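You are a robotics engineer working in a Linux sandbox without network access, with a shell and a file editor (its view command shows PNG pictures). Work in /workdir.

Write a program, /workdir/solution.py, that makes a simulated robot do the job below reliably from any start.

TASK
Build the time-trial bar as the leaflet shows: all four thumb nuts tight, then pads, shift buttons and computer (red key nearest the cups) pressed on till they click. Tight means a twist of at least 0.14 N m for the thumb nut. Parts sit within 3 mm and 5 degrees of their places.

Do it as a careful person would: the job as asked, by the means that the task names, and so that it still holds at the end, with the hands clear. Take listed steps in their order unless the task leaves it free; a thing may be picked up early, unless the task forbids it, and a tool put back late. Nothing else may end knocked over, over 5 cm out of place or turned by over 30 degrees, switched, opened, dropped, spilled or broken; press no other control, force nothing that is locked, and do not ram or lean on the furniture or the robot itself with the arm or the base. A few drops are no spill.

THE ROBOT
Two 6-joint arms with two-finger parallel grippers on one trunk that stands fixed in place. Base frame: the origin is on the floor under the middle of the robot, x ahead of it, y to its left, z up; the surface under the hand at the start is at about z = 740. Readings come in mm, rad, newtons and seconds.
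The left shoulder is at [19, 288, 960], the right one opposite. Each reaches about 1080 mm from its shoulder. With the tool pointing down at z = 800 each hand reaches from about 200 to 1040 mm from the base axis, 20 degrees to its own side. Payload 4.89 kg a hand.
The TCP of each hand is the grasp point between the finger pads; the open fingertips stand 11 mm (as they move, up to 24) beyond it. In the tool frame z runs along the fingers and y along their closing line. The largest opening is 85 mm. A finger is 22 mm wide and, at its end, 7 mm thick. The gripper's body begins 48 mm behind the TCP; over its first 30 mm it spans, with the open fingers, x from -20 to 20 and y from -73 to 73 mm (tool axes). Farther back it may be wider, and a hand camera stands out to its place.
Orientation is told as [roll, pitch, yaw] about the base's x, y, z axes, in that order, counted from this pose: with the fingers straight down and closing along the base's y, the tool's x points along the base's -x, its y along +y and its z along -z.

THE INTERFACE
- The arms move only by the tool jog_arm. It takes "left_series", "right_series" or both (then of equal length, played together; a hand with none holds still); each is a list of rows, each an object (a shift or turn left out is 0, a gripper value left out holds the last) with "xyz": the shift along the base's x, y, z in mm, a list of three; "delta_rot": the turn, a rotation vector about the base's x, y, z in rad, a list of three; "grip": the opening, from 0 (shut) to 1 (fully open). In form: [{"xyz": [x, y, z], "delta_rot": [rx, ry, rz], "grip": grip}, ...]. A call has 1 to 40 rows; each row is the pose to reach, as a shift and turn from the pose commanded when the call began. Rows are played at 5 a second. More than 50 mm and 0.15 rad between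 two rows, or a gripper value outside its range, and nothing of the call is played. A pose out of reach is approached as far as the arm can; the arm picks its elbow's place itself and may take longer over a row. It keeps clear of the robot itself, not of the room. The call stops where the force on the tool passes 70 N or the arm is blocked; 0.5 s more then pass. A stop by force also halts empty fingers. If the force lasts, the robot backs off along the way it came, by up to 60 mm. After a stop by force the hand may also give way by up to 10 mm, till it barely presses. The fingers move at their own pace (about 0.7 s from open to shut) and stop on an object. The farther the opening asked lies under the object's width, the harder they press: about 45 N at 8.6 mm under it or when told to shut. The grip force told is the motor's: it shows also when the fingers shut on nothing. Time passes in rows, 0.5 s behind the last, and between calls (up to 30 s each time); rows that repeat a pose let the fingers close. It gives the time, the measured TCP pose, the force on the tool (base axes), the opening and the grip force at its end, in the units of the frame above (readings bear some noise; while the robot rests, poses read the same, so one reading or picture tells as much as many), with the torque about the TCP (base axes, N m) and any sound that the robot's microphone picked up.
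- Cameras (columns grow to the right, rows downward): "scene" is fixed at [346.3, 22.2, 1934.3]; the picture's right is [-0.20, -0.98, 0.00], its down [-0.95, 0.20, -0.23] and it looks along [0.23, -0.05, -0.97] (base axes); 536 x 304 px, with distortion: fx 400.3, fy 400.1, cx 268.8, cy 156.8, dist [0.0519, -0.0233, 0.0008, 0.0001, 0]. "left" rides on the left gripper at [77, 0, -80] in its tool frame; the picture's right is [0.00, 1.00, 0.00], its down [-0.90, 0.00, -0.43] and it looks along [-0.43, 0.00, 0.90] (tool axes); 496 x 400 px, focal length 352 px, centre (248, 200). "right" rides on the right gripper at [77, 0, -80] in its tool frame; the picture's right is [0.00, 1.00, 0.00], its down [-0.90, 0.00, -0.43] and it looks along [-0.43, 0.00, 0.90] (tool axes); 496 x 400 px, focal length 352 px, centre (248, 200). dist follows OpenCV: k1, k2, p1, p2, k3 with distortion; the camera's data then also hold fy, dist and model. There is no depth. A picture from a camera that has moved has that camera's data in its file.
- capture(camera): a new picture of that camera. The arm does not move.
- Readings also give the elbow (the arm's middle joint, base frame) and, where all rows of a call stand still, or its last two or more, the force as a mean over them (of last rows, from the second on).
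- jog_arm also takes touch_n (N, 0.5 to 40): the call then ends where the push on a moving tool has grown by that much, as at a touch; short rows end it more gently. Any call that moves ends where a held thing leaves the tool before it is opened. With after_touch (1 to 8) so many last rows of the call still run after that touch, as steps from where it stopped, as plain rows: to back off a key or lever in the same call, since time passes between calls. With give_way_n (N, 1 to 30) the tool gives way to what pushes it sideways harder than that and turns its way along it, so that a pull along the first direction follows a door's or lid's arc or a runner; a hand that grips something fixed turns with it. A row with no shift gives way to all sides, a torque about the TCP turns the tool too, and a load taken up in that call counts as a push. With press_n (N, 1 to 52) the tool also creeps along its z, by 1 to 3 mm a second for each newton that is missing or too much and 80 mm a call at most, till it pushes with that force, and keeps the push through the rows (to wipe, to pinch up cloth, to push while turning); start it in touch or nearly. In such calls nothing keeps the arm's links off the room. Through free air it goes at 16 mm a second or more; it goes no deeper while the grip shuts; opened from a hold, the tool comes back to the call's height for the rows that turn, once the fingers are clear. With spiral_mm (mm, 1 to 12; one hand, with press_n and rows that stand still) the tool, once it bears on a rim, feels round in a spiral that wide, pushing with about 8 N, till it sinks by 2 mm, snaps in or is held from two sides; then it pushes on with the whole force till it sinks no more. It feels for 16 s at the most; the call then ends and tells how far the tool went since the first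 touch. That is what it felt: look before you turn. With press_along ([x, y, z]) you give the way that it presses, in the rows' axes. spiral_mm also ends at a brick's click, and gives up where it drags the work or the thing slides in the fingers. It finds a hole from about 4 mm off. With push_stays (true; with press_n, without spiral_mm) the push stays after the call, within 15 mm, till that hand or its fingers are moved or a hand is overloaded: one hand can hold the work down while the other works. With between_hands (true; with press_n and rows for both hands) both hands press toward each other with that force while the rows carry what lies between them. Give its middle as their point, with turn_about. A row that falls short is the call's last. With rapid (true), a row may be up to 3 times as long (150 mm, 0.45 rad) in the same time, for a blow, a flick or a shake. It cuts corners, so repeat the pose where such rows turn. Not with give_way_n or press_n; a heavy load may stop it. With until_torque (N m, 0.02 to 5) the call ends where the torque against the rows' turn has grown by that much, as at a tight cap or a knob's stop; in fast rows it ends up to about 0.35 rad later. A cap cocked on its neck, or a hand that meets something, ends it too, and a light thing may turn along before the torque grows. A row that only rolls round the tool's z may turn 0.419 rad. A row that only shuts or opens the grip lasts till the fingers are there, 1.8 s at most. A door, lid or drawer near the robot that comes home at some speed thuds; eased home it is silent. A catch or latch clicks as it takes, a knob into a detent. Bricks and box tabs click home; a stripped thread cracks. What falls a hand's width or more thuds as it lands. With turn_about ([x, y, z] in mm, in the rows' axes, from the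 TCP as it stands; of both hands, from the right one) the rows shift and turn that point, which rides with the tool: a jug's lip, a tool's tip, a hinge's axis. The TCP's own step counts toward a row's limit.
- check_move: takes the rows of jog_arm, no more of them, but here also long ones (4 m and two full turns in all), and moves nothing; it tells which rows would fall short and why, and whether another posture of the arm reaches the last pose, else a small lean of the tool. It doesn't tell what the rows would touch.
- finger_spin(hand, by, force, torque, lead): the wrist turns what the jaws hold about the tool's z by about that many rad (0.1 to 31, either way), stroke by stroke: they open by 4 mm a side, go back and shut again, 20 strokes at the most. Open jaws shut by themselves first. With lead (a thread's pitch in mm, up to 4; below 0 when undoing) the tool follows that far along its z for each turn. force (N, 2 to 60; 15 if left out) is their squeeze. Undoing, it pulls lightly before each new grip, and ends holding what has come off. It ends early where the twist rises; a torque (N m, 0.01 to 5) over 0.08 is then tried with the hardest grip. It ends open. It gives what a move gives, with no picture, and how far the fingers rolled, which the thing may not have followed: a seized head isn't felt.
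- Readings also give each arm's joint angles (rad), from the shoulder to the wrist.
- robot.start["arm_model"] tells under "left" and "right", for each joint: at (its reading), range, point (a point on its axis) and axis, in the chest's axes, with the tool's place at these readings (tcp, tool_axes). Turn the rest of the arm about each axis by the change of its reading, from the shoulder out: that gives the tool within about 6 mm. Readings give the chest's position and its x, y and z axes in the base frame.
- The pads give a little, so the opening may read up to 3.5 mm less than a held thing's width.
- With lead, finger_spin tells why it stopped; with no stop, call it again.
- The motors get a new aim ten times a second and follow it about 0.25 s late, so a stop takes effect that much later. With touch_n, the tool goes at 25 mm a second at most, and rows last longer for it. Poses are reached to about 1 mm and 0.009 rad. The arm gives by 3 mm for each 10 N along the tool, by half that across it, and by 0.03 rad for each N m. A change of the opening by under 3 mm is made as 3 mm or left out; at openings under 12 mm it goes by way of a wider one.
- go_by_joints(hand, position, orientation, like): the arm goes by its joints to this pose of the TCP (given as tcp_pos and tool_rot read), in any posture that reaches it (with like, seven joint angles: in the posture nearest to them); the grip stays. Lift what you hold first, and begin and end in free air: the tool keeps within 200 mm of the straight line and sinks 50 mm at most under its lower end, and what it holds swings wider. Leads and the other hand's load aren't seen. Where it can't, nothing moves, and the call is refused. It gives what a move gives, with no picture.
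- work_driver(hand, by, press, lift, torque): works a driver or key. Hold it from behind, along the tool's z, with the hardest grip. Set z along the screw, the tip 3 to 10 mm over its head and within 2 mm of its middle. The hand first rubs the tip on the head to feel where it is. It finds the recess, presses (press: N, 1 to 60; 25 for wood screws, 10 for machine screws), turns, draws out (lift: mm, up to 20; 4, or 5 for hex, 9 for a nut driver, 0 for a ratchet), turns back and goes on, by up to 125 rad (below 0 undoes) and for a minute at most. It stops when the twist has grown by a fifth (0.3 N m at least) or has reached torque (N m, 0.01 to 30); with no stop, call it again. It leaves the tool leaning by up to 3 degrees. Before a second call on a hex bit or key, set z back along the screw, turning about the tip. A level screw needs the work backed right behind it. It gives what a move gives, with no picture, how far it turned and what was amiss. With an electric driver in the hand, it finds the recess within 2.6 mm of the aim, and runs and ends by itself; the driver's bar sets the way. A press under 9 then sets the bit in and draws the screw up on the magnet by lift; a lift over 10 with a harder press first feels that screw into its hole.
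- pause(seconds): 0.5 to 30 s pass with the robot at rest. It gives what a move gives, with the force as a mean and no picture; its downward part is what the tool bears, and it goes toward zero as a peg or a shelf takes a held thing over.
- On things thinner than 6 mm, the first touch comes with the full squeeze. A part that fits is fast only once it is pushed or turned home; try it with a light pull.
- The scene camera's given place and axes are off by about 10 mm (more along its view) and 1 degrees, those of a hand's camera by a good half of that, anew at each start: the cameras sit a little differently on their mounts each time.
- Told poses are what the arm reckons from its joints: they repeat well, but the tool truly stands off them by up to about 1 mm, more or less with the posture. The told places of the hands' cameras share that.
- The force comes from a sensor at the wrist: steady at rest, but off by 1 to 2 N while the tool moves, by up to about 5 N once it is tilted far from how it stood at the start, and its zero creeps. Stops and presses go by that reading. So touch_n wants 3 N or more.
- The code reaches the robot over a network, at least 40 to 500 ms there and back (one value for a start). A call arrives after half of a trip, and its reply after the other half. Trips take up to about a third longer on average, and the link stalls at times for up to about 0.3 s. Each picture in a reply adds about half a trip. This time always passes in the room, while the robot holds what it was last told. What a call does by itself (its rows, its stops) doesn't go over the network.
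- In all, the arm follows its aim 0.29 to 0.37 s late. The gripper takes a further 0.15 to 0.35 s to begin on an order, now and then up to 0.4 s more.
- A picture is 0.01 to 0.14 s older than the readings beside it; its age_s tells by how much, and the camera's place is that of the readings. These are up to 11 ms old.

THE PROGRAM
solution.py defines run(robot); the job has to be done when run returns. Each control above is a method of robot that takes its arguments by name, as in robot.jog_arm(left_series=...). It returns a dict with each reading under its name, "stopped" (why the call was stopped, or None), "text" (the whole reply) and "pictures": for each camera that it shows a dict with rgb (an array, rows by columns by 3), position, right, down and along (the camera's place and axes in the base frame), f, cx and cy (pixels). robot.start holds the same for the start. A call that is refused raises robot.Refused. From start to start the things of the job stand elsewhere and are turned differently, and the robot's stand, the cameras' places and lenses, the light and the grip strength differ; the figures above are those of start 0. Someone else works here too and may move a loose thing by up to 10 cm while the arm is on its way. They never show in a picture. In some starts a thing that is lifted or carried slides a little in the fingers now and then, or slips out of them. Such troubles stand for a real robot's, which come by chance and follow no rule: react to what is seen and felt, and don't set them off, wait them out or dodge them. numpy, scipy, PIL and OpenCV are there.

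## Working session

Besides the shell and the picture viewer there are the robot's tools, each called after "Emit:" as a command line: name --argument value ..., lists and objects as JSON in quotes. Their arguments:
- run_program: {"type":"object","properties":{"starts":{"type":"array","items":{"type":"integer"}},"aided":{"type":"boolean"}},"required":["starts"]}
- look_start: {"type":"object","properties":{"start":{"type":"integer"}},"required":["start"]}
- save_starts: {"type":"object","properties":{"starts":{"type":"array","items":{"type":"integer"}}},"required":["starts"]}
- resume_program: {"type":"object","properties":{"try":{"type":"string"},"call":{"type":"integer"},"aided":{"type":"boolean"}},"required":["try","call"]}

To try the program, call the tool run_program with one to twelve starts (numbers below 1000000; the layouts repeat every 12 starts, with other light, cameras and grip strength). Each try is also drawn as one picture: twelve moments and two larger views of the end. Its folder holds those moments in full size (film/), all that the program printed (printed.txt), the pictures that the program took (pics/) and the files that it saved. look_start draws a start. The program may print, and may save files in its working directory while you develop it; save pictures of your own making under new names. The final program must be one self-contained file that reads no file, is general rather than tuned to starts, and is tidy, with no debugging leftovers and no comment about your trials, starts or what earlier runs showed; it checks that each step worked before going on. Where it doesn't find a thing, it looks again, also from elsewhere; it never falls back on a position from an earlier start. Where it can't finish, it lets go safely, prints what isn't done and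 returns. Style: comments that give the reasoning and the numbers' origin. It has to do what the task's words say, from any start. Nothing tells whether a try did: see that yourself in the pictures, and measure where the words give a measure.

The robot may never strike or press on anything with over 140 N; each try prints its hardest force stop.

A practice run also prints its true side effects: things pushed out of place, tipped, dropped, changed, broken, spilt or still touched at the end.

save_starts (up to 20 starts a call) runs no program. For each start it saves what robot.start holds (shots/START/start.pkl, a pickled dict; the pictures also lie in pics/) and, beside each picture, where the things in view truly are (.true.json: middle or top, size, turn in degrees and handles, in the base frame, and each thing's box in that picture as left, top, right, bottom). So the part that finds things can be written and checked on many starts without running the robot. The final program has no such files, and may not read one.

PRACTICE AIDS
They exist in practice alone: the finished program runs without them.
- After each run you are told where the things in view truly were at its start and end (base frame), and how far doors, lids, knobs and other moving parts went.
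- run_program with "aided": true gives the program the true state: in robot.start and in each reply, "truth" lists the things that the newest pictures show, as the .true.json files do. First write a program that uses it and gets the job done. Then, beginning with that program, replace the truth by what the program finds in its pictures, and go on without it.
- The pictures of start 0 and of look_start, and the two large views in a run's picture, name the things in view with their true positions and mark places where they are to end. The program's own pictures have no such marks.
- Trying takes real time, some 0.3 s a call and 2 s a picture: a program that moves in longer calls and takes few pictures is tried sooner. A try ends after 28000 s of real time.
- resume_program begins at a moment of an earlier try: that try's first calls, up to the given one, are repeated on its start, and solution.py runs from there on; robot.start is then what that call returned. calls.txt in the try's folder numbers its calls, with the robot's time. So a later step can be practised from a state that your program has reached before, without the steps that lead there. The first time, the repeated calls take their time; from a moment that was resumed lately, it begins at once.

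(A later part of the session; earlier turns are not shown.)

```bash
            if merit > least and self.missing(kind) and not overlaps(kind.shape, where, self.shapes(arm)):
                part = min(self.missing(kind), key=lambda p: np.inf if p.last is None else norm(p.last - where[:3, 3]))
                part.pose, found[part] = where, merit
                note("  found", kind.name, merit, where)
        return found
E
cat > src/h_look.py <<'E'


# ---------------------------------------------------------------------------------------------
# Looking round
# ---------------------------------------------------------------------------------------------

SURVEY_Z = 1080.0       # over everything on the table, and low enough to make out a thumb nut
# x, y to the arm's own side, yaw towards that side in degrees. Till the walls are known, the
# forearm has to stay within the shoulder's width, which it does up to y = 280.
INNER_LOOKS = [(380, 200, 0), (430, 260, 90), (760, 260, 90), (640, 150, 0), (760, 260, -90), (740, 120, -160),
               (480, 270, -90)]
OUTER_LOOKS = [(740, 0), (600, 90), (420, 0)]
# Places in the stand's frame and yaws: turning the hand tells the camera's offset from the stand's.
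STAND_LOOKS = [((-60, 0, 320), 0), ((50, 0, 220), 90), ((50, 0, 220), 0), ((50, 0, 220), -90)]
SURE = 0.4              # the merit above which a find needs no second look


def tool_down(at, yaw=0.0):
    return flat(*at, np.radians(yaw)) @ pose(turn=DOWN)


class Lookout:
    """Moves the arms about, one at a time, and keeps the scene up to date."""

    def __init__(self, robot):
        self.arms = [Arm(robot, "left"), Arm(robot, "right")]
        self.scene = Scene(self.arms)
        self.busy = None        # the arm that is away from its resting place

    def go(self, arm, goal, load=None, but=None):
        """Takes the hand to a pose in free air. Returns False if there is no way."""
        if self.busy not in (None, arm):
            self.park(self.busy)
        rows = self.scene.space(arm, but).route(goal, load or Load(FULL_GAP))
        if rows is None:
            return False
        self.busy = arm
        arm.travel(rows, None if load and load.holds else (load.gap if load else FULL_GAP))
        return True

    def park(self, arm):
        for y in (450, 380, 280) if self.scene.walls else (280,):
            if self.go(arm, tool_down((300, arm.side * y, 1200)), Load(arm.gap)):
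                self.scene.parked[arm], self.busy = arm.body(), None
                return
        raise Trouble(f"the {arm.name} arm finds no way to its resting place")

    def arms_for(self, place):
        """Both arms, the one on that side of the stand first."""
        return self.arms[::1 if place[1] > self.arms[0].stand[1, 3] else -1]

    def inner_views(self, lower=0):
        return [arm.look() for arm in self.arms for x, y, yaw in INNER_LOOKS
                if self.go(arm, tool_down((x, arm.side * y, SURVEY_Z - lower), arm.side * yaw))]

    def outer_views(self):
        views = []
        for arm in self.arms[::-1]:
            # The forearm stands out by 200 mm. With no wall seen on its side, the hand goes no
            # farther than the inner views have shown the table to be open.
            edge = (self.scene.high if arm.side > 0 else -self.scene.low)[1]
            for x, yaw in OUTER_LOOKS:
                if self.go(arm, tool_down((x, arm.side * min(edge - 205, 560), SURVEY_Z), arm.side * yaw)):
                    views.append(arm.look())
        return views

    def survey(self):
        scene = self.scene
        for arm in self.arms:
            self.park(arm)
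        views = self.inner_views()
        stand = scene.find_stand(views)
        if stand is None:
            views += self.inner_views(lower=50)
            stand = scene.find_stand(views)
        if stand is None:
            raise Trouble("the stand is not to be seen")
        for arm in self.arms:
            arm.stand = stand
        for arm in self.arms[::-1]:
            views += [arm.look() for at, yaw in STAND_LOOKS if self.go(arm, tool_down(apply(stand, at), yaw))]
            arm.stand, matches = fit(STAND, stand, [view for view in views if view.arm is arm],
                                     freedom=(30, 30, 1, 0.002, 0.002, 0.3),
                                     reaches=(20, 14, 10, 6, 4, 3, 2, 1.5, 1.5), calibrate=True)
            note("stand", arm.name, arm.stand, arm.camera_error, support(matches))
            if support(matches) < 0.5:
                raise Trouble(f"the {arm.name} camera can't be matched to the stand")
        scene.find_leaflets(views)
        scene.find_edges(views)
        views += self.outer_views()
        scene.find_leaflets(views)
        note("room", scene.low - stand[:2, 3], scene.high - stand[:2, 3], len(scene.leaflets))
        # Parts that are found no longer confuse the search for those that they hide.
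        scene.find_parts(views, SURE)
        for _ in range(3):
            doubtful = scene.find_parts(views, 0.15) if scene.missing() else {}
            scene.find_clutter(views)
            if all([self.confirm(part, views) for part in doubtful]):
                break

    def look_at(self, arms, shape, where, but, distance, unlike=(), first=None):
        """A new view of a shape, from where most of it shows and from another side than before."""
        target = apply(where, shape.bounds.mean(0))
        for arm in arms:
            others = self.scene.shapes(arm, but)

            def worth(tool):
                repeats = sum(gap_between(tool, view.tool)[1] < 1.2 for view in unlike)
                return (min(Sight(arm, tool, FULL_GAP).share(shape, where, others), 0.7) - 0.3 * repeats
                        + 0.25 * (tool is first) - 0.03 * gap_between(arm.aim if first is None else first, tool)[1])
            tools = [*viewpoints(target, distance), *viewpoints(target, distance + 70)]
            for tool in sorted(tools if first is None else [first] + tools, key=worth, reverse=True):
                if self.go(arm, tool):
                    return [arm.look()]
        return []

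    def confirm(self, part, views):
        """Takes a close look at a doubtful find, and drops it if it is something else."""
        close = []
        for _ in range(2):
            close += self.look_at(self.arms_for(part.middle), part.kind.shape, part.pose, part, 210, close)
            if close:
                belief, where = self.scene.judge(part.kind, part.pose, close, self.scene.shapes(close[-1].arm, part))
                note("  confirm", part.kind.name, belief, where)
                if belief > 0.65:
                    part.pose = where
                    break
        else:
            self.scene.decoys.append((part.kind, part.pose[:3, 3]))
            part.pose = None
        views += close
        return part.pose is not None

    def inspect(self, arm, part, first):
        """Looks at a part just before it is taken. Returns whether it still lies where it was known."""
        scene, kind, before, middle = self.scene, part.kind, part.pose, part.middle
        views = []
        for _ in range(2):
            views += self.look_at([arm], kind.shape, before, part, 220, views, None if views else first)
            if not views:
                raise Trouble(f"there is no way to look at the {kind.name}")
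            belief, where = scene.judge(kind, before, views, scene.shapes(arm, part))
            note("  inspect", kind.name, belief, inv(before) @ where)
            keep(views[-1], [(kind.shape, where)], "inspect")
            if belief > 0.7:
                part.pose = where
                return True
            # Someone may have moved it by up to 100 mm.
            part.lose(middle)
            if part in scene.find_parts(views, 0.3, middle[:2] - 130 - kind.radius, middle[:2] + 130 + kind.radius):
                return norm(part.middle - middle) < 5
            part.pose = before
        if belief > 0.55:
            part.pose = where
            return True
        part.lose(middle)
        return False

    def hunt(self, part):
        """Looks for a missing part: round where it was last, then all over the table."""
        scene, views = self.scene, []

        def find(*corners):
            if views:
                for found, merit in scene.find_parts(views, 0.15, *corners).items():
                    if merit < SURE:
                        self.confirm(found, views)
            return part.pose is not None

        if part.last is not None:
            for _ in range(2):
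                for _ in range(2):
                    views += self.look_at(self.arms_for(part.last), part.kind.shape, pose(part.last), None, 340, views)
                if find(part.last[:2] - 300, part.last[:2] + 300):
                    return
        views += self.inner_views() + self.outer_views()
        if find():
            return
        # What lies under the bar shows only from low down.
        stand = self.arms[0].stand
        for y in (-110, 110):
            place, low = apply(stand, (0, y, 0)), []
            for _ in range(3):
                low += self.look_at(self.arms_for(place), part.kind.shape, pose(place), None, 240, low)
            views += low
        find(stand[:2, 3] - 300, stand[:2, 3] + 300)
E
cat > src/i_build.py <<'E'


# ---------------------------------------------------------------------------------------------
# Building
# ---------------------------------------------------------------------------------------------

TOUCH = 6.0             # N; the force reading wanders by 2 N while the tool moves
TIGHT = 0.22            # N m; half as much again as the 0.14 asked, for the sensor's error
PITCH = 1.0             # mm; the M6 thread
ATTEMPTS = 8


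class Grasp(NamedTuple):
    arm: Arm
    hold: Hold
    held: np.ndarray        # the part's pose in the tool frame
    opening: float
    way_in: list            # waypoints from the grasp outwards, for the empty hand
    way_out: list           # the same for the hand with the part
    room: float


def release_gap(hold):
    """Openings under 12 mm are made by way of a wider one, which may not have room."""
    return max(hold.width + 6, 14)


def plan_grasp(space, kind, where, tool, hold):
    """The grasp with the tool at this pose, or None if hand or part would not keep clear."""
    if space.posture([tool]) is None:
        return None
    held = inv(tool) @ where
    with_part = Space(space.arm, space.things + [(kind.shape, where)])
    for opening in (hold.width + 14, release_gap(hold) + 1):
        hand = Load(opening)
        room = min(with_part.room([tool], hand) + 0.5, space.room([tool], hand), space.room([tool], Load(hold.width)))
        if room > 2 and hand.over_table(tool) > 0.5:
            way_in = with_part.way_out(tool, hand, backwards(tool))
            way_out = way_in and space.way_out(tool, Load(hold.width, kind, held), lifts(tool))
            if way_out:
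                return Grasp(space.arm, hold, held, opening, way_in, way_out, room)
    return None


def best_grasp(spaces, kind, where, suits):
    """The plainest grasp for which suits(arm, hold, held) gives a cost rather than None."""
    options = []
    for rank, space in enumerate(spaces):
        for tool, hold, pitch in grasps(kind, where):
            if pitch == 0 or not getattr(suits, "upright", False):
                turn = abs(wrap(yaw_of(tool) - np.pi))
                options.append((3 * rank + 4 * pitch + 0.3 * turn + (0 if hold.seats else 1), space, tool, hold))
    best, least = None, np.inf
    for cost, space, tool, hold in sorted(options, key=lambda option: option[0]):
        if cost >= least:
            break
        grasp = plan_grasp(space, kind, where, tool, hold)
        further = suits(space.arm, hold, grasp.held) if grasp else None
        if further is not None:
            cost += further + 0.4 * max(0, 8 - grasp.room) + 0.5 * (len(grasp.way_out) > 1)
            if cost < least:
                best, least = grasp, cost
    return best


class Builder(Lookout):
    def __init__(self, robot):
        super().__init__(robot)
        self.carried = None     # the part in the hand and its grasp

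    # ---- Choosing ----

    def seat_turn(self, arm, kind, seat, hold, held):
        """The turn of the seat at which the hand fits best, with its cost; None if there is none."""
        step = KINDS.index(kind)
        built = [(k.shape, arm.stand @ s) for k in KINDS[:step + 1] for s in k.seats if s is not seat]
        space = Space(arm, [(STAND, arm.stand)] + built + self.scene.leaflets + self.scene.fixed(arm))
        options = []
        for turned in kind.alike(seat):
            tool = arm.stand @ turned @ inv(held)
            # With the camera on the robot's side the studs and the holes show best.
            options.append((abs(wrap(yaw_of(tool) - np.pi)), turned, tool))
        for cost, turned, tool in sorted(options, key=lambda option: option[0]):
            # The fingers fit between pad and cup with 1 mm to spare, so no room is asked for.
            if space.room([tool], Load(release_gap(hold))) > -1 and space.posture([at_height(tool, OVERHEAD), tool]) is not None:
                return cost, turned
        return None

    def seating_grasp(self, part, seat, spaces, where):
        def suits(arm, hold, held):
            turn = hold.seats and self.seat_turn(arm, part.kind, seat, hold, held)
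            return 2 * turn[0] if turn else None
        suits.upright = True
        return best_grasp(spaces, part.kind, where, suits) if tilt_of(where) < 0.1 else None

    def spaces(self, part):
        return [self.scene.space(arm, part) for arm in self.arms_for(part.middle)]

    def will_be_free(self, part, where):
        """Whether the part, lying so, can be taken for its seat when its turn comes."""
        spaces = [self.scene.space_ahead(arm, part) for arm in self.arms_for(where[:3, 3])]
        return self.seating_grasp(part, part.kind.seats[0], spaces, where) is not None

    def spots(self, part, near):
        """Some upright poses on free table from which the part will be easy to take, the nearest first."""
        scene, kind, arm = self.scene, part.kind, self.arms[0]
        things = scene.space(arm, part).things
        low, high = scene.low + 60, scene.high - 60
        places = grid(*(np.arange(a, b, 30) for a, b in zip(low, high)))
        # The ground within 150 mm of the bar is kept free, as the hand needs it.
        offset = abs(apply(inv(arm.stand), level(places, TABLE_Z))[:, :2] - (50, 0))
        places = places[np.any(offset > (170, 260), axis=1) & (offset[:, 1] < 450)]
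        found = []
        for x, y in places[norm(places - near[:2]).argsort()]:
            for yaw in np.arange(0, 2 * np.pi / kind.symmetry, np.pi / 4):
                where = flat(x, y, TABLE_Z, yaw) @ pose((-kind.shape.bounds[:, 0].mean(), 0, 0))
                points = apply(where, kind.skin)
                if (np.all(points[:, :2] > low - 20) and room_around(points, np.zeros(len(points)), things, 31) > 30
                        and self.will_be_free(part, where)):
                    found.append(where)
            if len(found) >= 12 / kind.symmetry + 2:
                break
        return found

    def spot_for(self, arm, part, spots, hold, held):
        """The tool pose that sets the part down on the first spot where the hand fits, or None."""
        space = self.scene.space(arm, part)
        for spot in spots:
            tools = [where @ inv(held) for where in part.kind.alike(spot)]
            for tool in sorted(tools, key=lambda tool: gap_between(arm.aim, tool)[1]):
                hand = Load(release_gap(hold) + 4)
                if (hand.over_table(tool) > 0 and space.posture([tool]) is not None and space.room([tool], hand) > 8
                        and space.way_out(tool, Load(hold.width, part.kind, held), lifts(tool)[:1])
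                        and space.way_out(tool, hand, backwards(tool)[:1])):
                    return tool
        return None

    # ---- Taking and setting down ----

    def load(self):
        part, grasp = self.carried
        return Load(grasp.hold.width, part.kind, grasp.held)

    def check_hold(self):
        """The pads give, so the opening reads up to 3.5 mm under the width; empty, it reads 0."""
        part, grasp = self.carried
        if not max(grasp.hold.width - 4, 1.2) < grasp.arm.gap < grasp.hold.width + 2.5:
            raise Trouble(f"the {part.kind.name} is not in the fingers as it should be")

    def take(self, part, grasp):
        """Picks the part up. Returns False, with nothing touched, if a close look calls for a new plan."""
        arm, kind = grasp.arm, part.kind
        if not self.inspect(arm, part, grasp.way_in[-1]):
            return False
        tool = part.pose @ inv(grasp.held)
        grasp = plan_grasp(self.scene.space(arm, part), kind, part.pose, tool, grasp.hold)
        if grasp is None:
            return False
        note("  take", kind.name, arm.name, grasp.hold, "tilt", np.degrees(np.pi - tilt_of(tool)), "room", grasp.room, len(grasp.way_out))
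        outside, hand = grasp.way_in[-1], Load(grasp.opening)
        if gap_between(arm.aim, outside)[0] > 12 or gap_between(arm.aim, outside)[1] > 0.1:
            if not self.go(arm, outside, hand):
                raise Trouble(f"there is no way to the {kind.name}")
        # The fingers take up to a second to come to their opening.
        arm.travel([outside @ pose((3, 3, 0), (0, 0, 0.03))] + [outside] * 4, grasp.opening)
        free = arm.read("force")
        if arm.play(arm.rows_through([tool], 5), touch_n=TOUCH):
            arm.relax(free)
            if gap_between(tool, arm.tool)[0] > 2.5:
                raise Trouble(f"the hand met something on its way to the {kind.name}")
        arm.grip(0)
        note("  gripped", arm.gap, arm.read("grip_force"), arm.read("force") - free, inv(tool) @ arm.tool)
        # The fingers centre the part; along them it stays where it lay.
        offset = (inv(tool) @ arm.tool)[:3, 3] * [1, 0, 1]
        self.carried = part, grasp._replace(held=shifted(grasp.held, -offset))
        try:
            self.check_hold()
        except Trouble:
            self.carried = None
            arm.grip(grasp.opening)
            raise
        part.pose, part.held = None, True
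        way = [shifted(waypoint, arm.aim[:3, 3] - tool[:3, 3]) for waypoint in grasp.way_out]
        arm.travel(arm.rows_through(way, 8))
        self.check_hold()
        return True

    def carry(self, goal):
        part, grasp = self.carried
        if not self.go(grasp.arm, goal, self.load()):
            raise Trouble(f"there is no way to carry the {part.kind.name}")
        self.check_hold()

    def measure_hold(self):
        """Looks how the part sits in the fingers, where it may have slid. Returns the view."""
        part, grasp = self.carried
        view, shape = grasp.arm.look(), part.kind.shape
        # Along and about the tool's axes; the pads leave a part free only in their own plane.
        firm, slid = (3, 1, 1.5, 0.01, 0.02, 0.015), (10, 1, 10, 0.01, 0.3, 0.015)
        tries = [(np.eye(4), firm), (np.eye(4), slid)]
        tries += [(pose((x, 0, z), (0, pitch, 0)), slid) for x, z, pitch in grid((-8, 0, 8), (0, 5), (0, -0.15, 0.15, -0.35, 0.35))[1:]]
        best, held = 0.0, None
        pinch = pose(apply(grasp.held, grasp.hold.centre))
        for k, (slide, freedom) in enumerate(tries):
            where, matches = fit(shape, view.tool @ pinch @ slide @ inv(pinch) @ grasp.held, [view], freedom=freedom,
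                                 reaches=(10, 6, 3, 2, 2), about=inv(grasp.held) @ pinch)
            if support(matches) > best + 0.04:
                best, held = support(matches), inv(view.tool) @ where
            if best > 0.7 and k > 0:
                break
        note("  held", best, k, None if held is None else inv(pinch) @ held @ inv(grasp.held) @ pinch)
        if best < 0.45:
            keep(view, [(shape, view.tool @ grasp.held)], "badhold")
            raise Trouble(f"the {part.kind.name} can't be made out in the fingers")
        self.carried = part, grasp._replace(held=held)
        return view

    def let_go(self, free):
        """Opens the fingers just enough and draws them back. Returns the part and its pose."""
        part, grasp = self.carried
        arm = grasp.arm
        arm.relax(free)
        where = arm.tool @ grasp.held
        arm.grip(release_gap(grasp.hold))
        self.carried, part.held = None, False
        return part, where

    def draw_back(self, arm):
        arm.travel(arm.rows_through([arm.aim @ pose((0, 0, -25))], 8) + [arm.aim @ pose((0, 0, -65))])

    def set_down(self, spots):
        part, grasp = self.carried
        arm = grasp.arm
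        tool = self.spot_for(arm, part, spots, grasp.hold, grasp.held)
        if tool is None:
            raise Trouble(f"there is no free spot for the {part.kind.name}")
        self.carry(shifted(tool, (0, 0, 35)))
        free = arm.read("force")
        arm.play(arm.rows_through([shifted(tool, (0, 0, 5))], 5) + steps(shifted(tool, (0, 0, 5)), shifted(tool, (0, 0, -8)), 1.5, 1), touch_n=4)
        self.check_hold()
        part, where = self.let_go(free)
        note("  set down", where)
        part.pose = flat(*where[:2, 3], TABLE_Z, yaw_of(where))
        self.draw_back(arm)

    def set_aside(self, part):
        """Moves a part to where it is easy to take. Returns False if no hand can get at it."""
        spots = self.spots(part, part.middle)
        grasp = best_grasp(self.spaces(part), part.kind, part.pose,
                           lambda arm, hold, held: None if self.spot_for(arm, part, spots, hold, held) is None else 0)
        note("set aside", part.kind.name, part.pose, len(spots), grasp is not None)
        if grasp and self.take(part, grasp):
            self.set_down(spots)
        return grasp is not None

    # ---- Mounting ----

    def line_up(self, seat):
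        """Brings the part 3 mm over its entry, by pictures that show it together with the stand."""
        part, grasp = self.carried
        arm, kind, stand = grasp.arm, part.kind, grasp.arm.stand
        over = at_height(seat, kind.entry + 3)
        for look in range(4):
            view = self.measure_hold()
            held = self.carried[1].held
            others = [(kind.shape, view.tool @ held)] + self.scene.built(arm)[1:]
            stand = fit(STAND, arm.stand, [view], others, freedom=(1, 1, 0.5, 0.002, 0.002, 0.003), reaches=(4, 2, 1.5))[0]
            off = inv(stand @ over) @ view.tool @ held
            note("  line up", off, "stand", inv(arm.stand @ over) @ stand @ over)
            keep(view, [(kind.shape, view.tool @ held), (STAND, stand)], "lineup")
            if self.seat_turn(arm, kind, self.plain(seat), grasp.hold, held) is None:
                raise Trouble(f"the {kind.name} has slid too far in the fingers")
            if look and norm(off[:2, 3]) < 0.35 and abs(off[2, 3]) < 1.5 and gap_between(np.eye(4), off)[1] < 0.02:
                break
            arm.exactly(stand @ over @ inv(held))
        return stand

    def height(self, stand):
        """How high the underside of the held part is on the stand."""
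        grasp = self.carried[1]
        return (inv(stand) @ grasp.arm.tool @ grasp.held)[2, 3]

    def lower(self, stand, seat):
        """Lowers the part till it bears, feeling for the way in if it catches."""
        part, grasp = self.carried
        arm, kind = grasp.arm, part.kind
        start, height = arm.aim, self.height(stand)
        # Slowly where it may meet something, as a stop takes 0.3 s.
        levels = [*np.arange(height - 1.3, kind.entry - 3, -1.3), *np.arange(kind.entry - 3, seat[2, 3] + 3, -4)]
        levels += [*np.arange(min(seat[2, 3] + 3, levels[-1] - 1.3), seat[2, 3] - 5, -1.3)]
        arm.play([shifted(start, (0, 0, z - height)) for z in levels], touch_n=TOUCH)
        self.check_hold()
        note("  lowered", self.height(stand) - seat[2, 3], arm.read("force"), arm.reading["stopped"], arm.heard)
        home = kind.entry - 3 if kind.fastening != "stack" else seat[2, 3] + 1.2
        if kind.name == "computer":
            home = kind.entry + 1
        if self.height(stand) > home:
            arm.play([arm.aim] * 3, press_n=14, spiral_mm=2.5, press_along=[0, 0, -1])
            self.check_hold()
            note("  felt", self.height(stand) - seat[2, 3], arm.read("force"), arm.reading["stopped"], arm.heard)
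        return self.height(stand) <= home

    def screw_tight(self, arm):
        """Spins the nut between the fingers down till the twist rises."""
        for _ in range(5):
            reading = arm.call("finger_spin", hand=arm.name, by=31, lead=PITCH, torque=TIGHT)
            note("  spin", reading.get("fingers rolled"), arm.tool[2, 3] - TABLE_Z, reading["stopped"], arm.heard)
            if reading["stopped"]:
                return "twist" in reading["stopped"]
        return False

    def press_till_click(self, arm):
        """Push fits take up to 45 N; no more is used than this one needs."""
        for force in range(12, 53, 8):
            if arm.heard:
                break
            arm.play([arm.aim] * 6, press_n=force, press_along=[0, 0, -1])
            note("  press", force, arm.tool[2, 3] - TABLE_Z, arm.read("force"), arm.heard)
        return bool(arm.heard)

    def plain(self, seat):
        return next(s for kind in KINDS for s in kind.seats if kind is self.carried[0].kind and norm((s - seat)[:3, 3]) < 1)

    def put_on(self, seat):
        part, grasp = self.carried
        arm, kind = grasp.arm, part.kind
        turned = self.seat_turn(arm, kind, seat, grasp.hold, grasp.held)[1]
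        self.carry(arm.stand @ at_height(turned, max(kind.entry + 22, STUD_TOP + 22)) @ inv(grasp.held))
        for _ in range(3):
            stand = self.line_up(turned)
            free, arm.heard = arm.read("force"), ""
            if self.lower(stand, turned):
                break
            arm.relax(free)
            arm.travel(arm.rows_through([shifted(arm.aim, (0, 0, kind.entry + 8 - self.height(stand)))], 5))
        else:
            raise Trouble(f"the {kind.name} doesn't go onto its seat")
        if kind.fastening == "click" and not self.press_till_click(arm):
            arm.relax(free)
            raise Trouble(f"the {kind.name} doesn't click home")
        if kind.fastening == "screw":
            arm.relax(free)
            self.carried, part.held, part.seat = None, False, seat
            if not self.screw_tight(arm):
                raise Trouble("a thumb nut doesn't come tight")
        else:
            note("  let go", inv(stand @ turned) @ self.let_go(free)[1])
            part.seat = seat
        self.draw_back(arm)
        view = arm.look()
        belief, where = examine(kind.shape, kind.colour, stand @ seat, [view], [t for t in self.scene.built(arm) if norm((t[1] - arm.stand @ seat)[:3, 3]) > 0.5],
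                                (2, 2, 2, 0.02, 0.02, 0.03))
        note("  seated", belief, inv(stand @ seat) @ where)
        keep(view, [(kind.shape, where)], "seated")

    def recover(self):
        """Gets the hand free and empty after something went wrong."""
        arm = self.busy
        if arm is None:
            return
        if self.carried:
            part, grasp = self.carried
            if arm.gap < min(grasp.hold.width / 3, 4) and arm.gap < 1.2:
                part.lose(arm.tool[:3, 3])
                self.carried = None
        load = self.load() if self.carried else Load(arm.gap)
        moves = lifts(arm.aim) if self.carried else backwards(arm.aim)
        if arm.aim[2, 3] < OVERHEAD:
            way = self.scene.space(arm).way_out(arm.aim, load, moves) or [arm.aim @ pose((0, 0, -70))]
            arm.travel(arm.rows_through(way, 10))
        if self.carried:
            self.set_down(self.spots(self.carried[0], arm.tool[:3, 3]))

    def mount(self, kind, seat):
        """One try at filling a seat, or at what has to be done first. Returns whether it is filled."""
        scene = self.scene
        if not scene.loose(kind):
            self.hunt(scene.missing(kind)[0])
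            if not scene.loose(kind):
                raise Trouble(f"a {kind.name} is not to be found")
        # What the growing bar would shut in is fetched out while that can still be done.
        for part in scene.loose():
            if part.kind is not kind and part.pose is not None and not self.will_be_free(part, part.pose):
                self.set_aside(part)
        place = apply(self.arms[0].stand, seat[:3, 3])
        parts = sorted(scene.loose(kind), key=lambda part: norm(part.middle - place - (0, 4 * seat[1, 3], 0)))
        for part in parts:
            grasp = self.seating_grasp(part, seat, self.spaces(part), part.pose)
            if grasp:
                if not self.take(part, grasp):
                    return False
                self.put_on(seat)
                return True
        if not any(self.set_aside(part) for part in parts):
            neighbours = sorted(scene.loose(), key=lambda other: norm(other.middle - parts[0].middle))
            if not any(self.set_aside(other) for other in neighbours[1:4]):
                raise Trouble(f"no hand can get at the {kind.name}")
        return False

    def fill(self, kind, seat):
        for _ in range(ATTEMPTS):
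            try:
                if self.mount(kind, seat):
                    return
            except Trouble as trouble:
                print(f"Trying again: {trouble}.")
                note("  state", self.busy and (self.busy.tool, self.busy.gap, self.busy.read("force")))
                self.recover()
        raise Trouble(f"the {kind.name} could not be mounted")

    def build(self):
        self.survey()
        for kind in KINDS:
            for seat in kind.seats:
                if not any(part.seat is seat for part in self.scene.parts):
                    note("STEP", kind.name, seat[:3, 3])
                    checkpoint(self)
                    self.fill(kind, seat)


def run(robot):
    builder = Builder(robot)
    try:
        builder.build()
        print("The bar is built.")
    except Trouble as trouble:
        print(f"Not done: {trouble}.")
    if builder.busy:
        builder.park(builder.busy)
E
python - <<'E'
s=open('/workdir/src/c_vision.py').read()
s=s.replace("def fit(shape, guess, views, others=(), freedom=ON_TABLE, reaches=(6, 3, 2, 1.5), calibrate=False):","def fit(shape, guess, views, others=(), freedom=ON_TABLE, reaches=(6, 3, 2, 1.5), about=np.eye(4), calibrate=False):")
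s=s.replace('''    With calibrate, the error''','''    The freedom counts along and about the axes of about, a pose in the shape's frame.
    With calibrate, the error''')
s=s.replace("m.linearised(where)","m.linearised(where, about)").replace("def linearised(self, where):","def linearised(self, where, about):")
s=s.replace('''        by_point = by_q @ to_camera[:3, :3]
        return miss, np.c_[by_point, np.cross(self.points, by_point)]''','''        by_point = by_q @ (to_camera @ about)[:3, :3]
        return miss, np.c_[by_point, np.cross(apply(inv(about), self.points), by_point)]''')
s=s.replace("so_far = inv(guess) @ where","so_far = inv(guess @ about) @ where @ about").replace("where = where @ pose(x[:3], x[3:6])","where = where @ about @ pose(x[:3], x[3:6]) @ inv(about)")
s=s.replace("# How far a pose may differ from its guess along and about its own axes (mm, rad).\nON_TABLE = (30, 30, 0.7, 0.003, 0.003, 0.5)\nANYHOW = (10, 10, 10, 0.2, 0.2, 0.2)\n","# How far a pose on the table may differ from its guess, along and about x, y, z (mm, rad).\nON_TABLE = (30, 30, 0.7, 0.003, 0.003, 0.5)\n")
open('/workdir/src/c_vision.py','w').write(s)
s=open('/workdir/src/f_plan.py').read()
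s=s.replace("        self.gap = gap\n","        self.gap, self.holds = gap, kind is not None\n")
open('/workdir/src/f_plan.py','w').write(s)
s=open('/workdir/dev.py').read()
s+='''
_T0=time.time();_R=[None]
class Rec:
    def __init__(s,r): s.r=r;s.start=r.start;s.n=0;s.Refused=r.Refused;s.t=0;_R[0]=s
    def __getattr__(s,k):
        def f(**kw):
            s.n+=1;o=getattr(s.r,k)(**kw);s.t=o.get('time',s.t);return o
        return f
def _f(x):
    if isinstance(x,np.ndarray) and x.shape==(4,4): return fmt(x)
    if isinstance(x,(float,np.floating)): return f'{x:.2f}'
    if isinstance(x,Hold): return f'hold{np.round(x.centre).tolist()}'
    if isinstance(x,tuple): return ' '.join(map(_f,x))
    return str(x)[:110]
def note(*a):
    line=(f'[{_R[0].n} {_R[0].t:.0f}s] ' if _R[0] else '')+' '.join(map(_f,a))
    if _R[0]: open('log.txt','a').write(line+'\\n')
    else: print(line)
def keep(view,items,tag):
    if _R[0]: cv2.imwrite(f'k{_R[0].n:04d}_{tag}.jpg',overlay(view,items,sc=1.5))
def state(b):
    sc=b.scene
    return dict(model=b.arms[0].robot.start['arm_model'],chest={k:b.arms[0].robot.start[k] for k in('chest position','chest axes')},lens=[a.lens for a in b.arms],stand=[a.stand for a in b.arms],err=[a.camera_error for a in b.arms],bias=[a.tcp_bias for a in b.arms],
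      parts=[(p.pose,None if p.seat is None else [i for i,s in enumerate(p.kind.seats) if s is p.seat][0],p.last) for p in sc.parts],leaflets=[T for _,T in sc.leaflets],walls=[b.corners for b,_ in sc.walls],clutter=[b.corners for b,_ in sc.clutter],low=sc.low,high=sc.high,
      parked={a.name:[s.corners for s in bd.solids] for a,(bd,_) in sc.parked.items()},busy=b.busy and b.busy.name)
def checkpoint(b):
    if _R[0]: pickle.dump(state(b),open(f'cp{_R[0].n}.pkl','wb'))
def restore(b,s):
    sc=b.scene;I=np.eye(4)
    for a,S,e in zip(b.arms,s['stand'],s['err']): a.stand=S;a.camera_error=e
    for a,e in zip(b.arms,s.get('bias',())): a.tcp_bias=e;a.aim=a.tool
    for p,(T,i,last) in zip(sc.parts,s['parts']): p.pose=T;p.seat=None if i is None else p.kind.seats[i];p.last=last
    sc.leaflets=[(LEAFLET,T) for T in s['leaflets']];sc.walls=[(Body([c]),I) for c in s['walls']];sc.clutter=[(Body([c]),I) for c in s['clutter']];sc.low=s['low'];sc.high=s['high']
    for a in b.arms:
        if a.name in s.get('parked',{}): sc.parked[a]=(Body(s['parked'][a.name]),I)
        if s.get('busy')==a.name: b.busy=a
def resumed(robot,f):
    s=pickle.load(open(f,'rb'));r=Rec(robot);r.start=dict(robot.start);r.start['arm_model']=s['model'];r.start.update(s['chest']);r.start['pictures']=dict(zip(('left','right'),s['lens']));r.n=int(f.split('cp')[-1][:-4])
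    return r,s
'''
open('/workdir/dev.py','w').write(s)
E
cat > t29.py <<'E'
# offline planning check on surveyed scenes
from t27 import *
class R: pass
for n in map(int,sys.argv[1:]):
    R.start=pickle.load(open(f'/workdir/shots/{n}/start.pkl','rb'));b=Builder(R);s=pickle.load(open(f'v/scene{n}.pkl','rb'))
    s['parts']=[(T,None,None) for T in s['poses']];s['clutter']=[c for c in s['clutter'] if c[:,1].mean()<s['stand'][0][1,3]-450 and c[:,0].mean()<s['stand'][0][0,3]+180];restore(b,s);sc=b.scene
    t0=time.time();print('==',n)
    def aside(p):
        t=time.time();sp=b.spots(p,p.middle)
        g=best_grasp(b.spaces(p),p.kind,p.pose,lambda a,h,held:None if b.spot_for(a,p,sp,h,held) is None else 0)
        print('   aside',p.kind.name,(p.pose[:2,3]-b.arms[0].stand[:2,3]).round(),len(sp),g and (g.arm.name,np.round(g.hold.centre).tolist(),round(180-deg(tilt_of(p.pose@inv(g.held)))),round(float(g.room),1),len(g.way_out)),round(time.time()-t,1))
        if g: p.pose=b.spot_for(g.arm,p,sp,g.hold,g.held)@g.held
        return g
    for k in KINDS:
        for seat in k.seats:
            for p in sc.loose():
                if p.kind is not k and not b.will_be_free(p,p.pose): aside(p)
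            for tries in range(3):
                g=None
                for p in sorted(sc.loose(k),key=lambda p:-p.middle[1]*np.sign(seat[1,3])):
                    g=b.seating_grasp(p,seat,b.spaces(p),p.pose)
                    if g: break
                if g: break
                any(aside(p) for p in sc.loose(k))
            if g is None: print('   FAIL',k.name)
            else:
                c=b.seat_turn(g.arm,k,seat,g.hold,g.held)[0]
                if g.room<5 or len(g.way_out)>1 or c>.1: print('   ',k.name,g.arm.name,'room',round(g.room,1),'open',g.opening-g.hold.width,(g.way_out[-1]-p.pose@inv(g.held))[:3,3].round(),'seatyaw',round(deg(c)))
            p.pose=None;p.seat=seat
    print('   t',round(time.time()-t0))
E
python - <<'E'
s=open('/workdir/t27.py').read()
s=s.replace("sc.find_room([v for v in V if v.tag[1]<11])","sc.find_leaflets(V);sc.find_edges(V)").replace("sc.debug=[];sc.find_parts(V,REACH_LOW,REACH_HIGH,.4);sc.debug=[d for d in sc.debug if d[3]];sc.missing() and sc.find_parts(V,REACH_LOW,REACH_HIGH,.15);","sc.find_parts(V,.4);sc.missing() and sc.find_parts(V,.15);")
a=s.index("    for k in KINDS:");b=s.index("    print('   unmatched")
open('/workdir/t27.py','w').write(s[:a]+s[b:])
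E
(python t27.py 0 1 2 4 7 | grep -v found; python t29.py 0 1 2 4 7) > o1.txt 2>&1 & (python t27.py 8 9 10 11| grep -v found;python t29.py 8 9 10 11) > o2.txt 2>&1; wait; cat o1.txt o2.txt
```

```text
Still running in the background as job /tmp/bash_jobs.1000/78ae5bc1a234 (pid 3889).
```

```bash
cd /workdir; cat /tmp/bash_jobs.1000/78ae5bc1a234/rc; ps aux | grep "t2[79]" | head; cat o1.txt o2.txt | head -120
```

```text
== 0
   unmatched truth [] t 17 14 2
== 1
   unmatched truth [] t 6 12 2
== 2
   unmatched truth [] t 6 14 2
== 4
   unmatched truth [] t 8 13 2
== 7
   unmatched truth [] t 6 14 2
== 8
   unmatched truth [] t 16 14 2
== 9
   unmatched truth [] t 7 13 2
== 10
   unmatched truth [] t 6 12 2
== 11
   unmatched truth [] t 6 12 2
== 8
   aside extension [  11. -262.] 14 ('right', [172.0, 0.0, 70.0], 0, 7.6, 1) 7.0
   aside extension [-80. 548.] 14 ('left', [172.0, 0.0, 70.0], 24, 7.6, 1) 7.5
   aside thumb nut [-41. 106.] 3 ('left', [0, 0, 7], 36, 2.3, 1) 2.0
   aside pad [204. 445.] 8 ('left', [0.0, 0.0, 15.0], 12, 7.7, 1) 1.0
   aside shift button [-87. 106.] 3 ('left', [0, 0, 15], 0, 7.5, 1) 0.3
   aside red riser [  67. -144.] 10 None 1.5
   aside red riser [  67. -144.] 10 None 1.5
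   aside red riser [  67. -144.] 10 None 1.5
   FAIL red riser
   t 49
== 9
   aside silver riser [168. 232.] 10 ('left', [20.0, 0.0, 5.0], 12, 7.6, 1) 1.7
   aside pad [ 57. 110.] 9 ('left', [-25.0, 0.0, 12.0], 12, 3.4, 3) 1.2
   aside shift button [-87. -51.] 3 ('right', [0, 0, 15], 0, 7.5, 1) 0.4
   aside red riser [-85.  61.] 8 ('left', [-20.0, 0.0, 10.0], 12, 7.2, 1) 0.5
    thumb nut right room 4.4 open 14 [ 0.  0. 35.] seatyaw 0
   t 46
== 10
   aside bridge [98. -6.] 16 ('right', [45.0, 0.0, 4.0], 0, 7.7, 1) 2.6
   aside extension [  33. -207.] 15 ('right', [172.0, 0.0, 70.0], 0, 7.6, 3) 15.5
   aside thumb nut [ 62. 426.] 3 ('left', [0, 0, 7], 12, 7.6, 1) 0.4
   aside thumb nut [-37. -80.] 3 None 2.2
   aside silver riser [ -71. -420.] 9 ('right', [-20.0, 0.0, 5.0], 0, 7.6, 1) 0.7
   aside thumb nut [-37. -80.] 3 None 2.2
   aside thumb nut [-37. -80.] 3 None 2.3
   aside thumb nut [-37. -80.] 3 None 2.3
   aside thumb nut [-37. -80.] 3 None 2.4
   aside thumb nut [-37. -80.] 3 None 2.5
    extension left room 7.6 open 14 [ 0. 15. 35.] seatyaw 0
   aside thumb nut [-37. -80.] 3 None 2.4
   aside thumb nut [-37. -80.] 3 None 2.6
   aside thumb nut [-37. -80.] 3 None 2.4
   aside thumb nut [-37. -80.] 3 None 2.6
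   aside thumb nut [-37. -80.] 3 None 2.7
   aside thumb nut [-37. -80.] 3 None 2.7
   FAIL thumb nut
   t 76
== 11
   aside silver riser [-148.  512.] 9 ('left', [0.0, 0.0, 5.0], 36, 7.6, 1) 0.3
   aside bridge [125.  81.] 17 ('left', [45.0, 0.0, 4.0], 0, 7.7, 3) 2.9
   aside thumb nut [ -20. -223.] 3 ('right', [0, 0, 7], 12, 7.6, 1) 0.5
   aside thumb nut [-68.  29.] 3 ('left', [0, 0, 7], 0, 3.6, 1) 0.5
   aside thumb nut [-60. 106.] 3 ('left', [0, 0, 7], 24, 7.6, 1) 0.6
   aside pad [ 51. 474.] 9 ('left', [0.0, 0.0, 15.0], 24, 7.7, 1) 1.0
   aside red riser [-54. 427.] 9 ('left', [0.0, 0.0, 10.0], 12, 7.6, 1) 0.5
    extension left room 3.0 open 14 [ 0. -0. 35.] seatyaw 0
    shift button right room 2.4 open 14.000000000000004 [ 0.  0. 35.] seatyaw 0
   t 46cat: /tmp/bash_jobs.1000/78ae5bc1a234/rc: No such file or directory
```

```bash
kill -- -$(cat /tmp/bash_jobs.1000/78ae5bc1a234/pid) 2>/dev/null; sleep 1; ps aux | grep -v grep | grep python; cd /workdir; ls; wc -l src/*.py dev.py; cat src/a_geom.py
```

```text
agent     3898 92.7  0.0      0     0 ?        Z    13:44  28:47 [python3.13] <defunct>
__pycache__
ba.py
cal005.npy
cal005b.npy
cal12.pkl
dev.py
exp.py
fitdev.py
lib0.py
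mont.py
ms.py
o1.txt
o2.txt
pics
rect.py
runs
shots
solution.py
src
start0
sv.py
t1.py
t10.py
t2.py
t20.py
t21.py
t22.py
t23.py
t24.py
t25.py
t26.py
t27.py
t28.py
t29.py
t3.py
t4.py
t5.py
t6.py
t7.py
t8.py
t9.py
v
  231 src/a_geom.py
  175 src/b_models.py
  210 src/c_vision.py
  159 src/d_arm.py
  180 src/e_find.py
  149 src/f_plan.py
  139 src/g_scene.py
  186 src/h_look.py
  429 src/i_build.py
   70 dev.py
 1928 total
import functools
import itertools
from typing import NamedTuple

import cv2
import numpy as np
from scipy import ndimage
from scipy.spatial import ConvexHull
from scipy.spatial.transform import Rotation


# ---------------------------------------------------------------------------------------------
# Poses: 4 x 4 matrices, mm and rad
# ---------------------------------------------------------------------------------------------

def pose(at=(0, 0, 0), turn=(0, 0, 0)):
    """The pose with this origin and this rotation (a rotation vector or a matrix)."""
    m = np.eye(4)
    m[:3, :3] = turn if np.ndim(turn) == 2 else Rotation.from_rotvec(turn).as_matrix()
    m[:3, 3] = at
    return m


def flat(x, y, z, yaw=0.0):
    return pose((x, y, z), (0, 0, yaw))


def inv(m):
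    return pose(-m[:3, :3].T @ m[:3, 3], m[:3, :3].T)


def apply(m, points):
    return np.asarray(points, float) @ m[:3, :3].T + m[:3, 3]


def shifted(m, by):
    return pose(m[:3, 3] + by, m[:3, :3])


def at_height(m, z):
    return pose((*m[:2, 3], z), m[:3, :3])


def turn_between(a, b):
    """The rotation vector, in the parent's axes, that takes pose a's axes to b's."""
    return Rotation.from_matrix(b[:3, :3] @ a[:3, :3].T).as_rotvec()


def gap_between(a, b):
    """Distance and angle between two poses."""
    return norm(b[:3, 3] - a[:3, 3]), norm(turn_between(a, b))


def blend(a, b, s):
    return pose(a[:3, 3] + s * (b[:3, 3] - a[:3, 3]),
                Rotation.from_rotvec(s * turn_between(a, b)).as_matrix() @ a[:3, :3])


def steps(a, b, mm, rad):
    """Poses from just after a to b, at most so far apart."""
    distance, angle = gap_between(a, b)
    n = int(max(distance / mm, angle / rad)) + 1
    return [blend(a, b, (k + 1) / n) for k in range(n)]


def yaw_of(m):
    return np.arctan2(m[1, 0], m[0, 0])


def tilt_of(m):
    return np.arccos(np.clip(m[2, 2], -1, 1))


def wrap(angle):
    return (angle + np.pi) % (2 * np.pi) - np.pi


def norm(v):
    return np.linalg.norm(v, axis=-1)


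def unit(v):
    v = np.asarray(v, float)
    return v / np.maximum(norm(v), 1e-9)[..., None]


def grid(*axes):
    return np.array(list(itertools.product(*axes)), float)


# ---------------------------------------------------------------------------------------------
# Shapes: unions of convex solids. One description serves for seeing and for keeping clear.
# ---------------------------------------------------------------------------------------------

def circle(radius, x=0.0, y=0.0, n=24):
    a = (np.arange(n) + 0.5) * 2 * np.pi / n
    return np.c_[x + radius * np.cos(a), y + radius * np.sin(a)]


def rounded(length, width, radius, x=0.0, y=0.0):
    """Outline of a rectangle with round corners; a stadium where the radius is half the width."""
    ring = circle(radius)
    return ring + np.sign(ring) * [length / 2 - radius, width / 2 - radius] + [x, y]


def level(outline, z):
    return np.c_[outline, np.full(len(outline), z)]


def prism(outline, z0, z1):
    return np.r_[level(outline, z0), level(outline, z1)]


def box(xs, ys, zs):
    return grid(xs, ys, zs)


def tube(a, b, radius):
    """A round bar between two points of one x-z plane."""
    along = unit(np.subtract(b, a))
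    ring = circle(radius) @ np.array([[0, 1, 0], np.cross(along, [0, 1, 0])])
    return np.r_[ring + a, ring + b]


class Solid:
    """The convex hull of some points."""

    def __init__(self, points):
        self.hull = ConvexHull(points)
        self.corners = self.hull.points[self.hull.vertices]
        self.planes = np.unique(self.hull.equations.round(5), axis=0)
        self.low, self.high = self.corners.min(0), self.corners.max(0)

    def edges(self):
        """Each edge's ends and the normals of the two faces that meet there."""
        hull = self.hull
        for i, (triangle, neighbours) in enumerate(zip(hull.simplices, hull.neighbors)):
            for k, j in enumerate(neighbours):
                if j > i and hull.equations[i, :3] @ hull.equations[j, :3] < 0.9999:
                    yield *hull.points[np.delete(triangle, k)], hull.equations[i, :3], hull.equations[j, :3]

    def distance(self, points):
        """Distance from the solid: negative inside, and never overstated."""
        return (points @ self.planes[:, :3].T + self.planes[:, 3]).max(1)

    def hides(self, points, eye, grow):
        """Whether the solid, grown by so many mm, lies between each point and the eye."""
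        start = points @ self.planes[:, :3].T + self.planes[:, 3] - grow
        end = self.planes[:, :3] @ eye + self.planes[:, 3] - grow
        with np.errstate(divide="ignore", invalid="ignore"):
            cut = start / (start - end)
        enter = np.where(start > 0, np.where(end > 0, np.inf, cut), 0).max(1)
        return enter < np.where(end > 0, cut, 1).min(1)


class Body:
    """A union of solids."""

    def __init__(self, solids):
        self.solids = [Solid(s) for s in solids]
        self.corners = np.vstack([s.corners for s in self.solids])
        self.bounds = grid(*zip(self.corners.min(0), self.corners.max(0)))

    def inside(self):
        """Some points spread through the body."""
        points = np.random.default_rng(0).uniform(self.bounds[0], self.bounds[-1], (5000, 3))
        return points[self.distance(points, 1.0) < -1][:40]

    def skin(self, spacing):
        """Points all over the surface, about this far apart."""
        points = [self.corners]
        for triangle in np.vstack([s.hull.points[s.hull.simplices] for s in self.solids]):
            n = int(norm(triangle - np.roll(triangle, 1, 0)).max() / spacing) + 1
            i, j = np.tril_indices(n + 1)
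            points.append(np.c_[n - i, i - j, j] / n @ triangle)
        points = np.vstack(points)
        first = np.unique(np.round(points / spacing), axis=0, return_index=True)[1]
        return points[first]

    def distance(self, points, up_to):
        found = np.full(len(points), float(up_to))
        for s in self.solids:
            near = np.all((points > s.low - up_to) & (points < s.high + up_to), axis=1)
            if near.any():
                found[near] = np.minimum(found[near], s.distance(points[near]))
        return found

    def hides(self, points, eye, grow):
        hidden = np.zeros(len(points), bool)
        rays = unit(points - eye)
        for s in self.solids:
            to_middle = (s.low + s.high) / 2 - eye
            near = ~hidden & (norm(np.cross(rays, to_middle)) < norm(s.high - s.low) / 2 + 2 * abs(grow))
            if near.any():
                hidden[near] = s.hides(points[near], eye, grow)
        return hidden


class Shape(Body):
    """A body with points along its edges and marks: closed lines on level faces, such as holes."""

    def __init__(self, solids, marks=(), spacing=3.0):
        super().__init__(solids)
        up = np.array([0.0, 0, 1])
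        lines = [(*edge, edge[2] @ edge[3] < 0.87, False) for s in self.solids for edge in s.edges()]
        for mark in marks:
            facing = up if mark[0, 2] > 0 else -up
            lines += [(a, b, facing, facing, True, True) for a, b in zip(mark, np.roll(mark, 1, 0))]
        rows = []
        for a, b, one, other, sharp, is_mark in lines:
            length = norm(b - a)
            n = max(1, round(length / spacing))
            rows += [[*(a + (b - a) * (k + 0.5) / n), *(b - a) / length, *one, *other, sharp, is_mark, length / n]
                     for k in range(n)]
        rows = np.array(rows)
        # An edge whose outside lies in or against a neighbouring solid is no edge of the whole.
        outside = rows[:, :3] + 0.6 * unit(rows[:, 6:9] + rows[:, 9:12])
        joined = self.distance(outside, 1.0) < 0.05
        for face in (rows[:, 6:9], rows[:, 9:12]):
            joined |= self.distance(rows[:, :3] + 0.3 * face, 1.0) < 0.05
        rows = rows[~joined | (rows[:, 13] > 0)]
        self.points, self.tangents, self.faces = rows[:, :3], rows[:, 3:6], (rows[:, 6:9], rows[:, 9:12])
        self.sharp, self.is_mark, self.lengths = rows[:, 12] > 0, rows[:, 13] > 0, rows[:, 14]

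    def edges_seen(self, eye):
        """Indices of the edge points that show from this eye, and which of them are outline."""
        front = [np.einsum("ij,ij->i", eye - self.points, face) > 0 for face in self.faces]
        index = np.flatnonzero((front[0] != front[1]) | (self.sharp & front[0]))
        index = index[~self.hides(self.points[index], eye, -0.15)]
        return index, (front[0] != front[1])[index]
```

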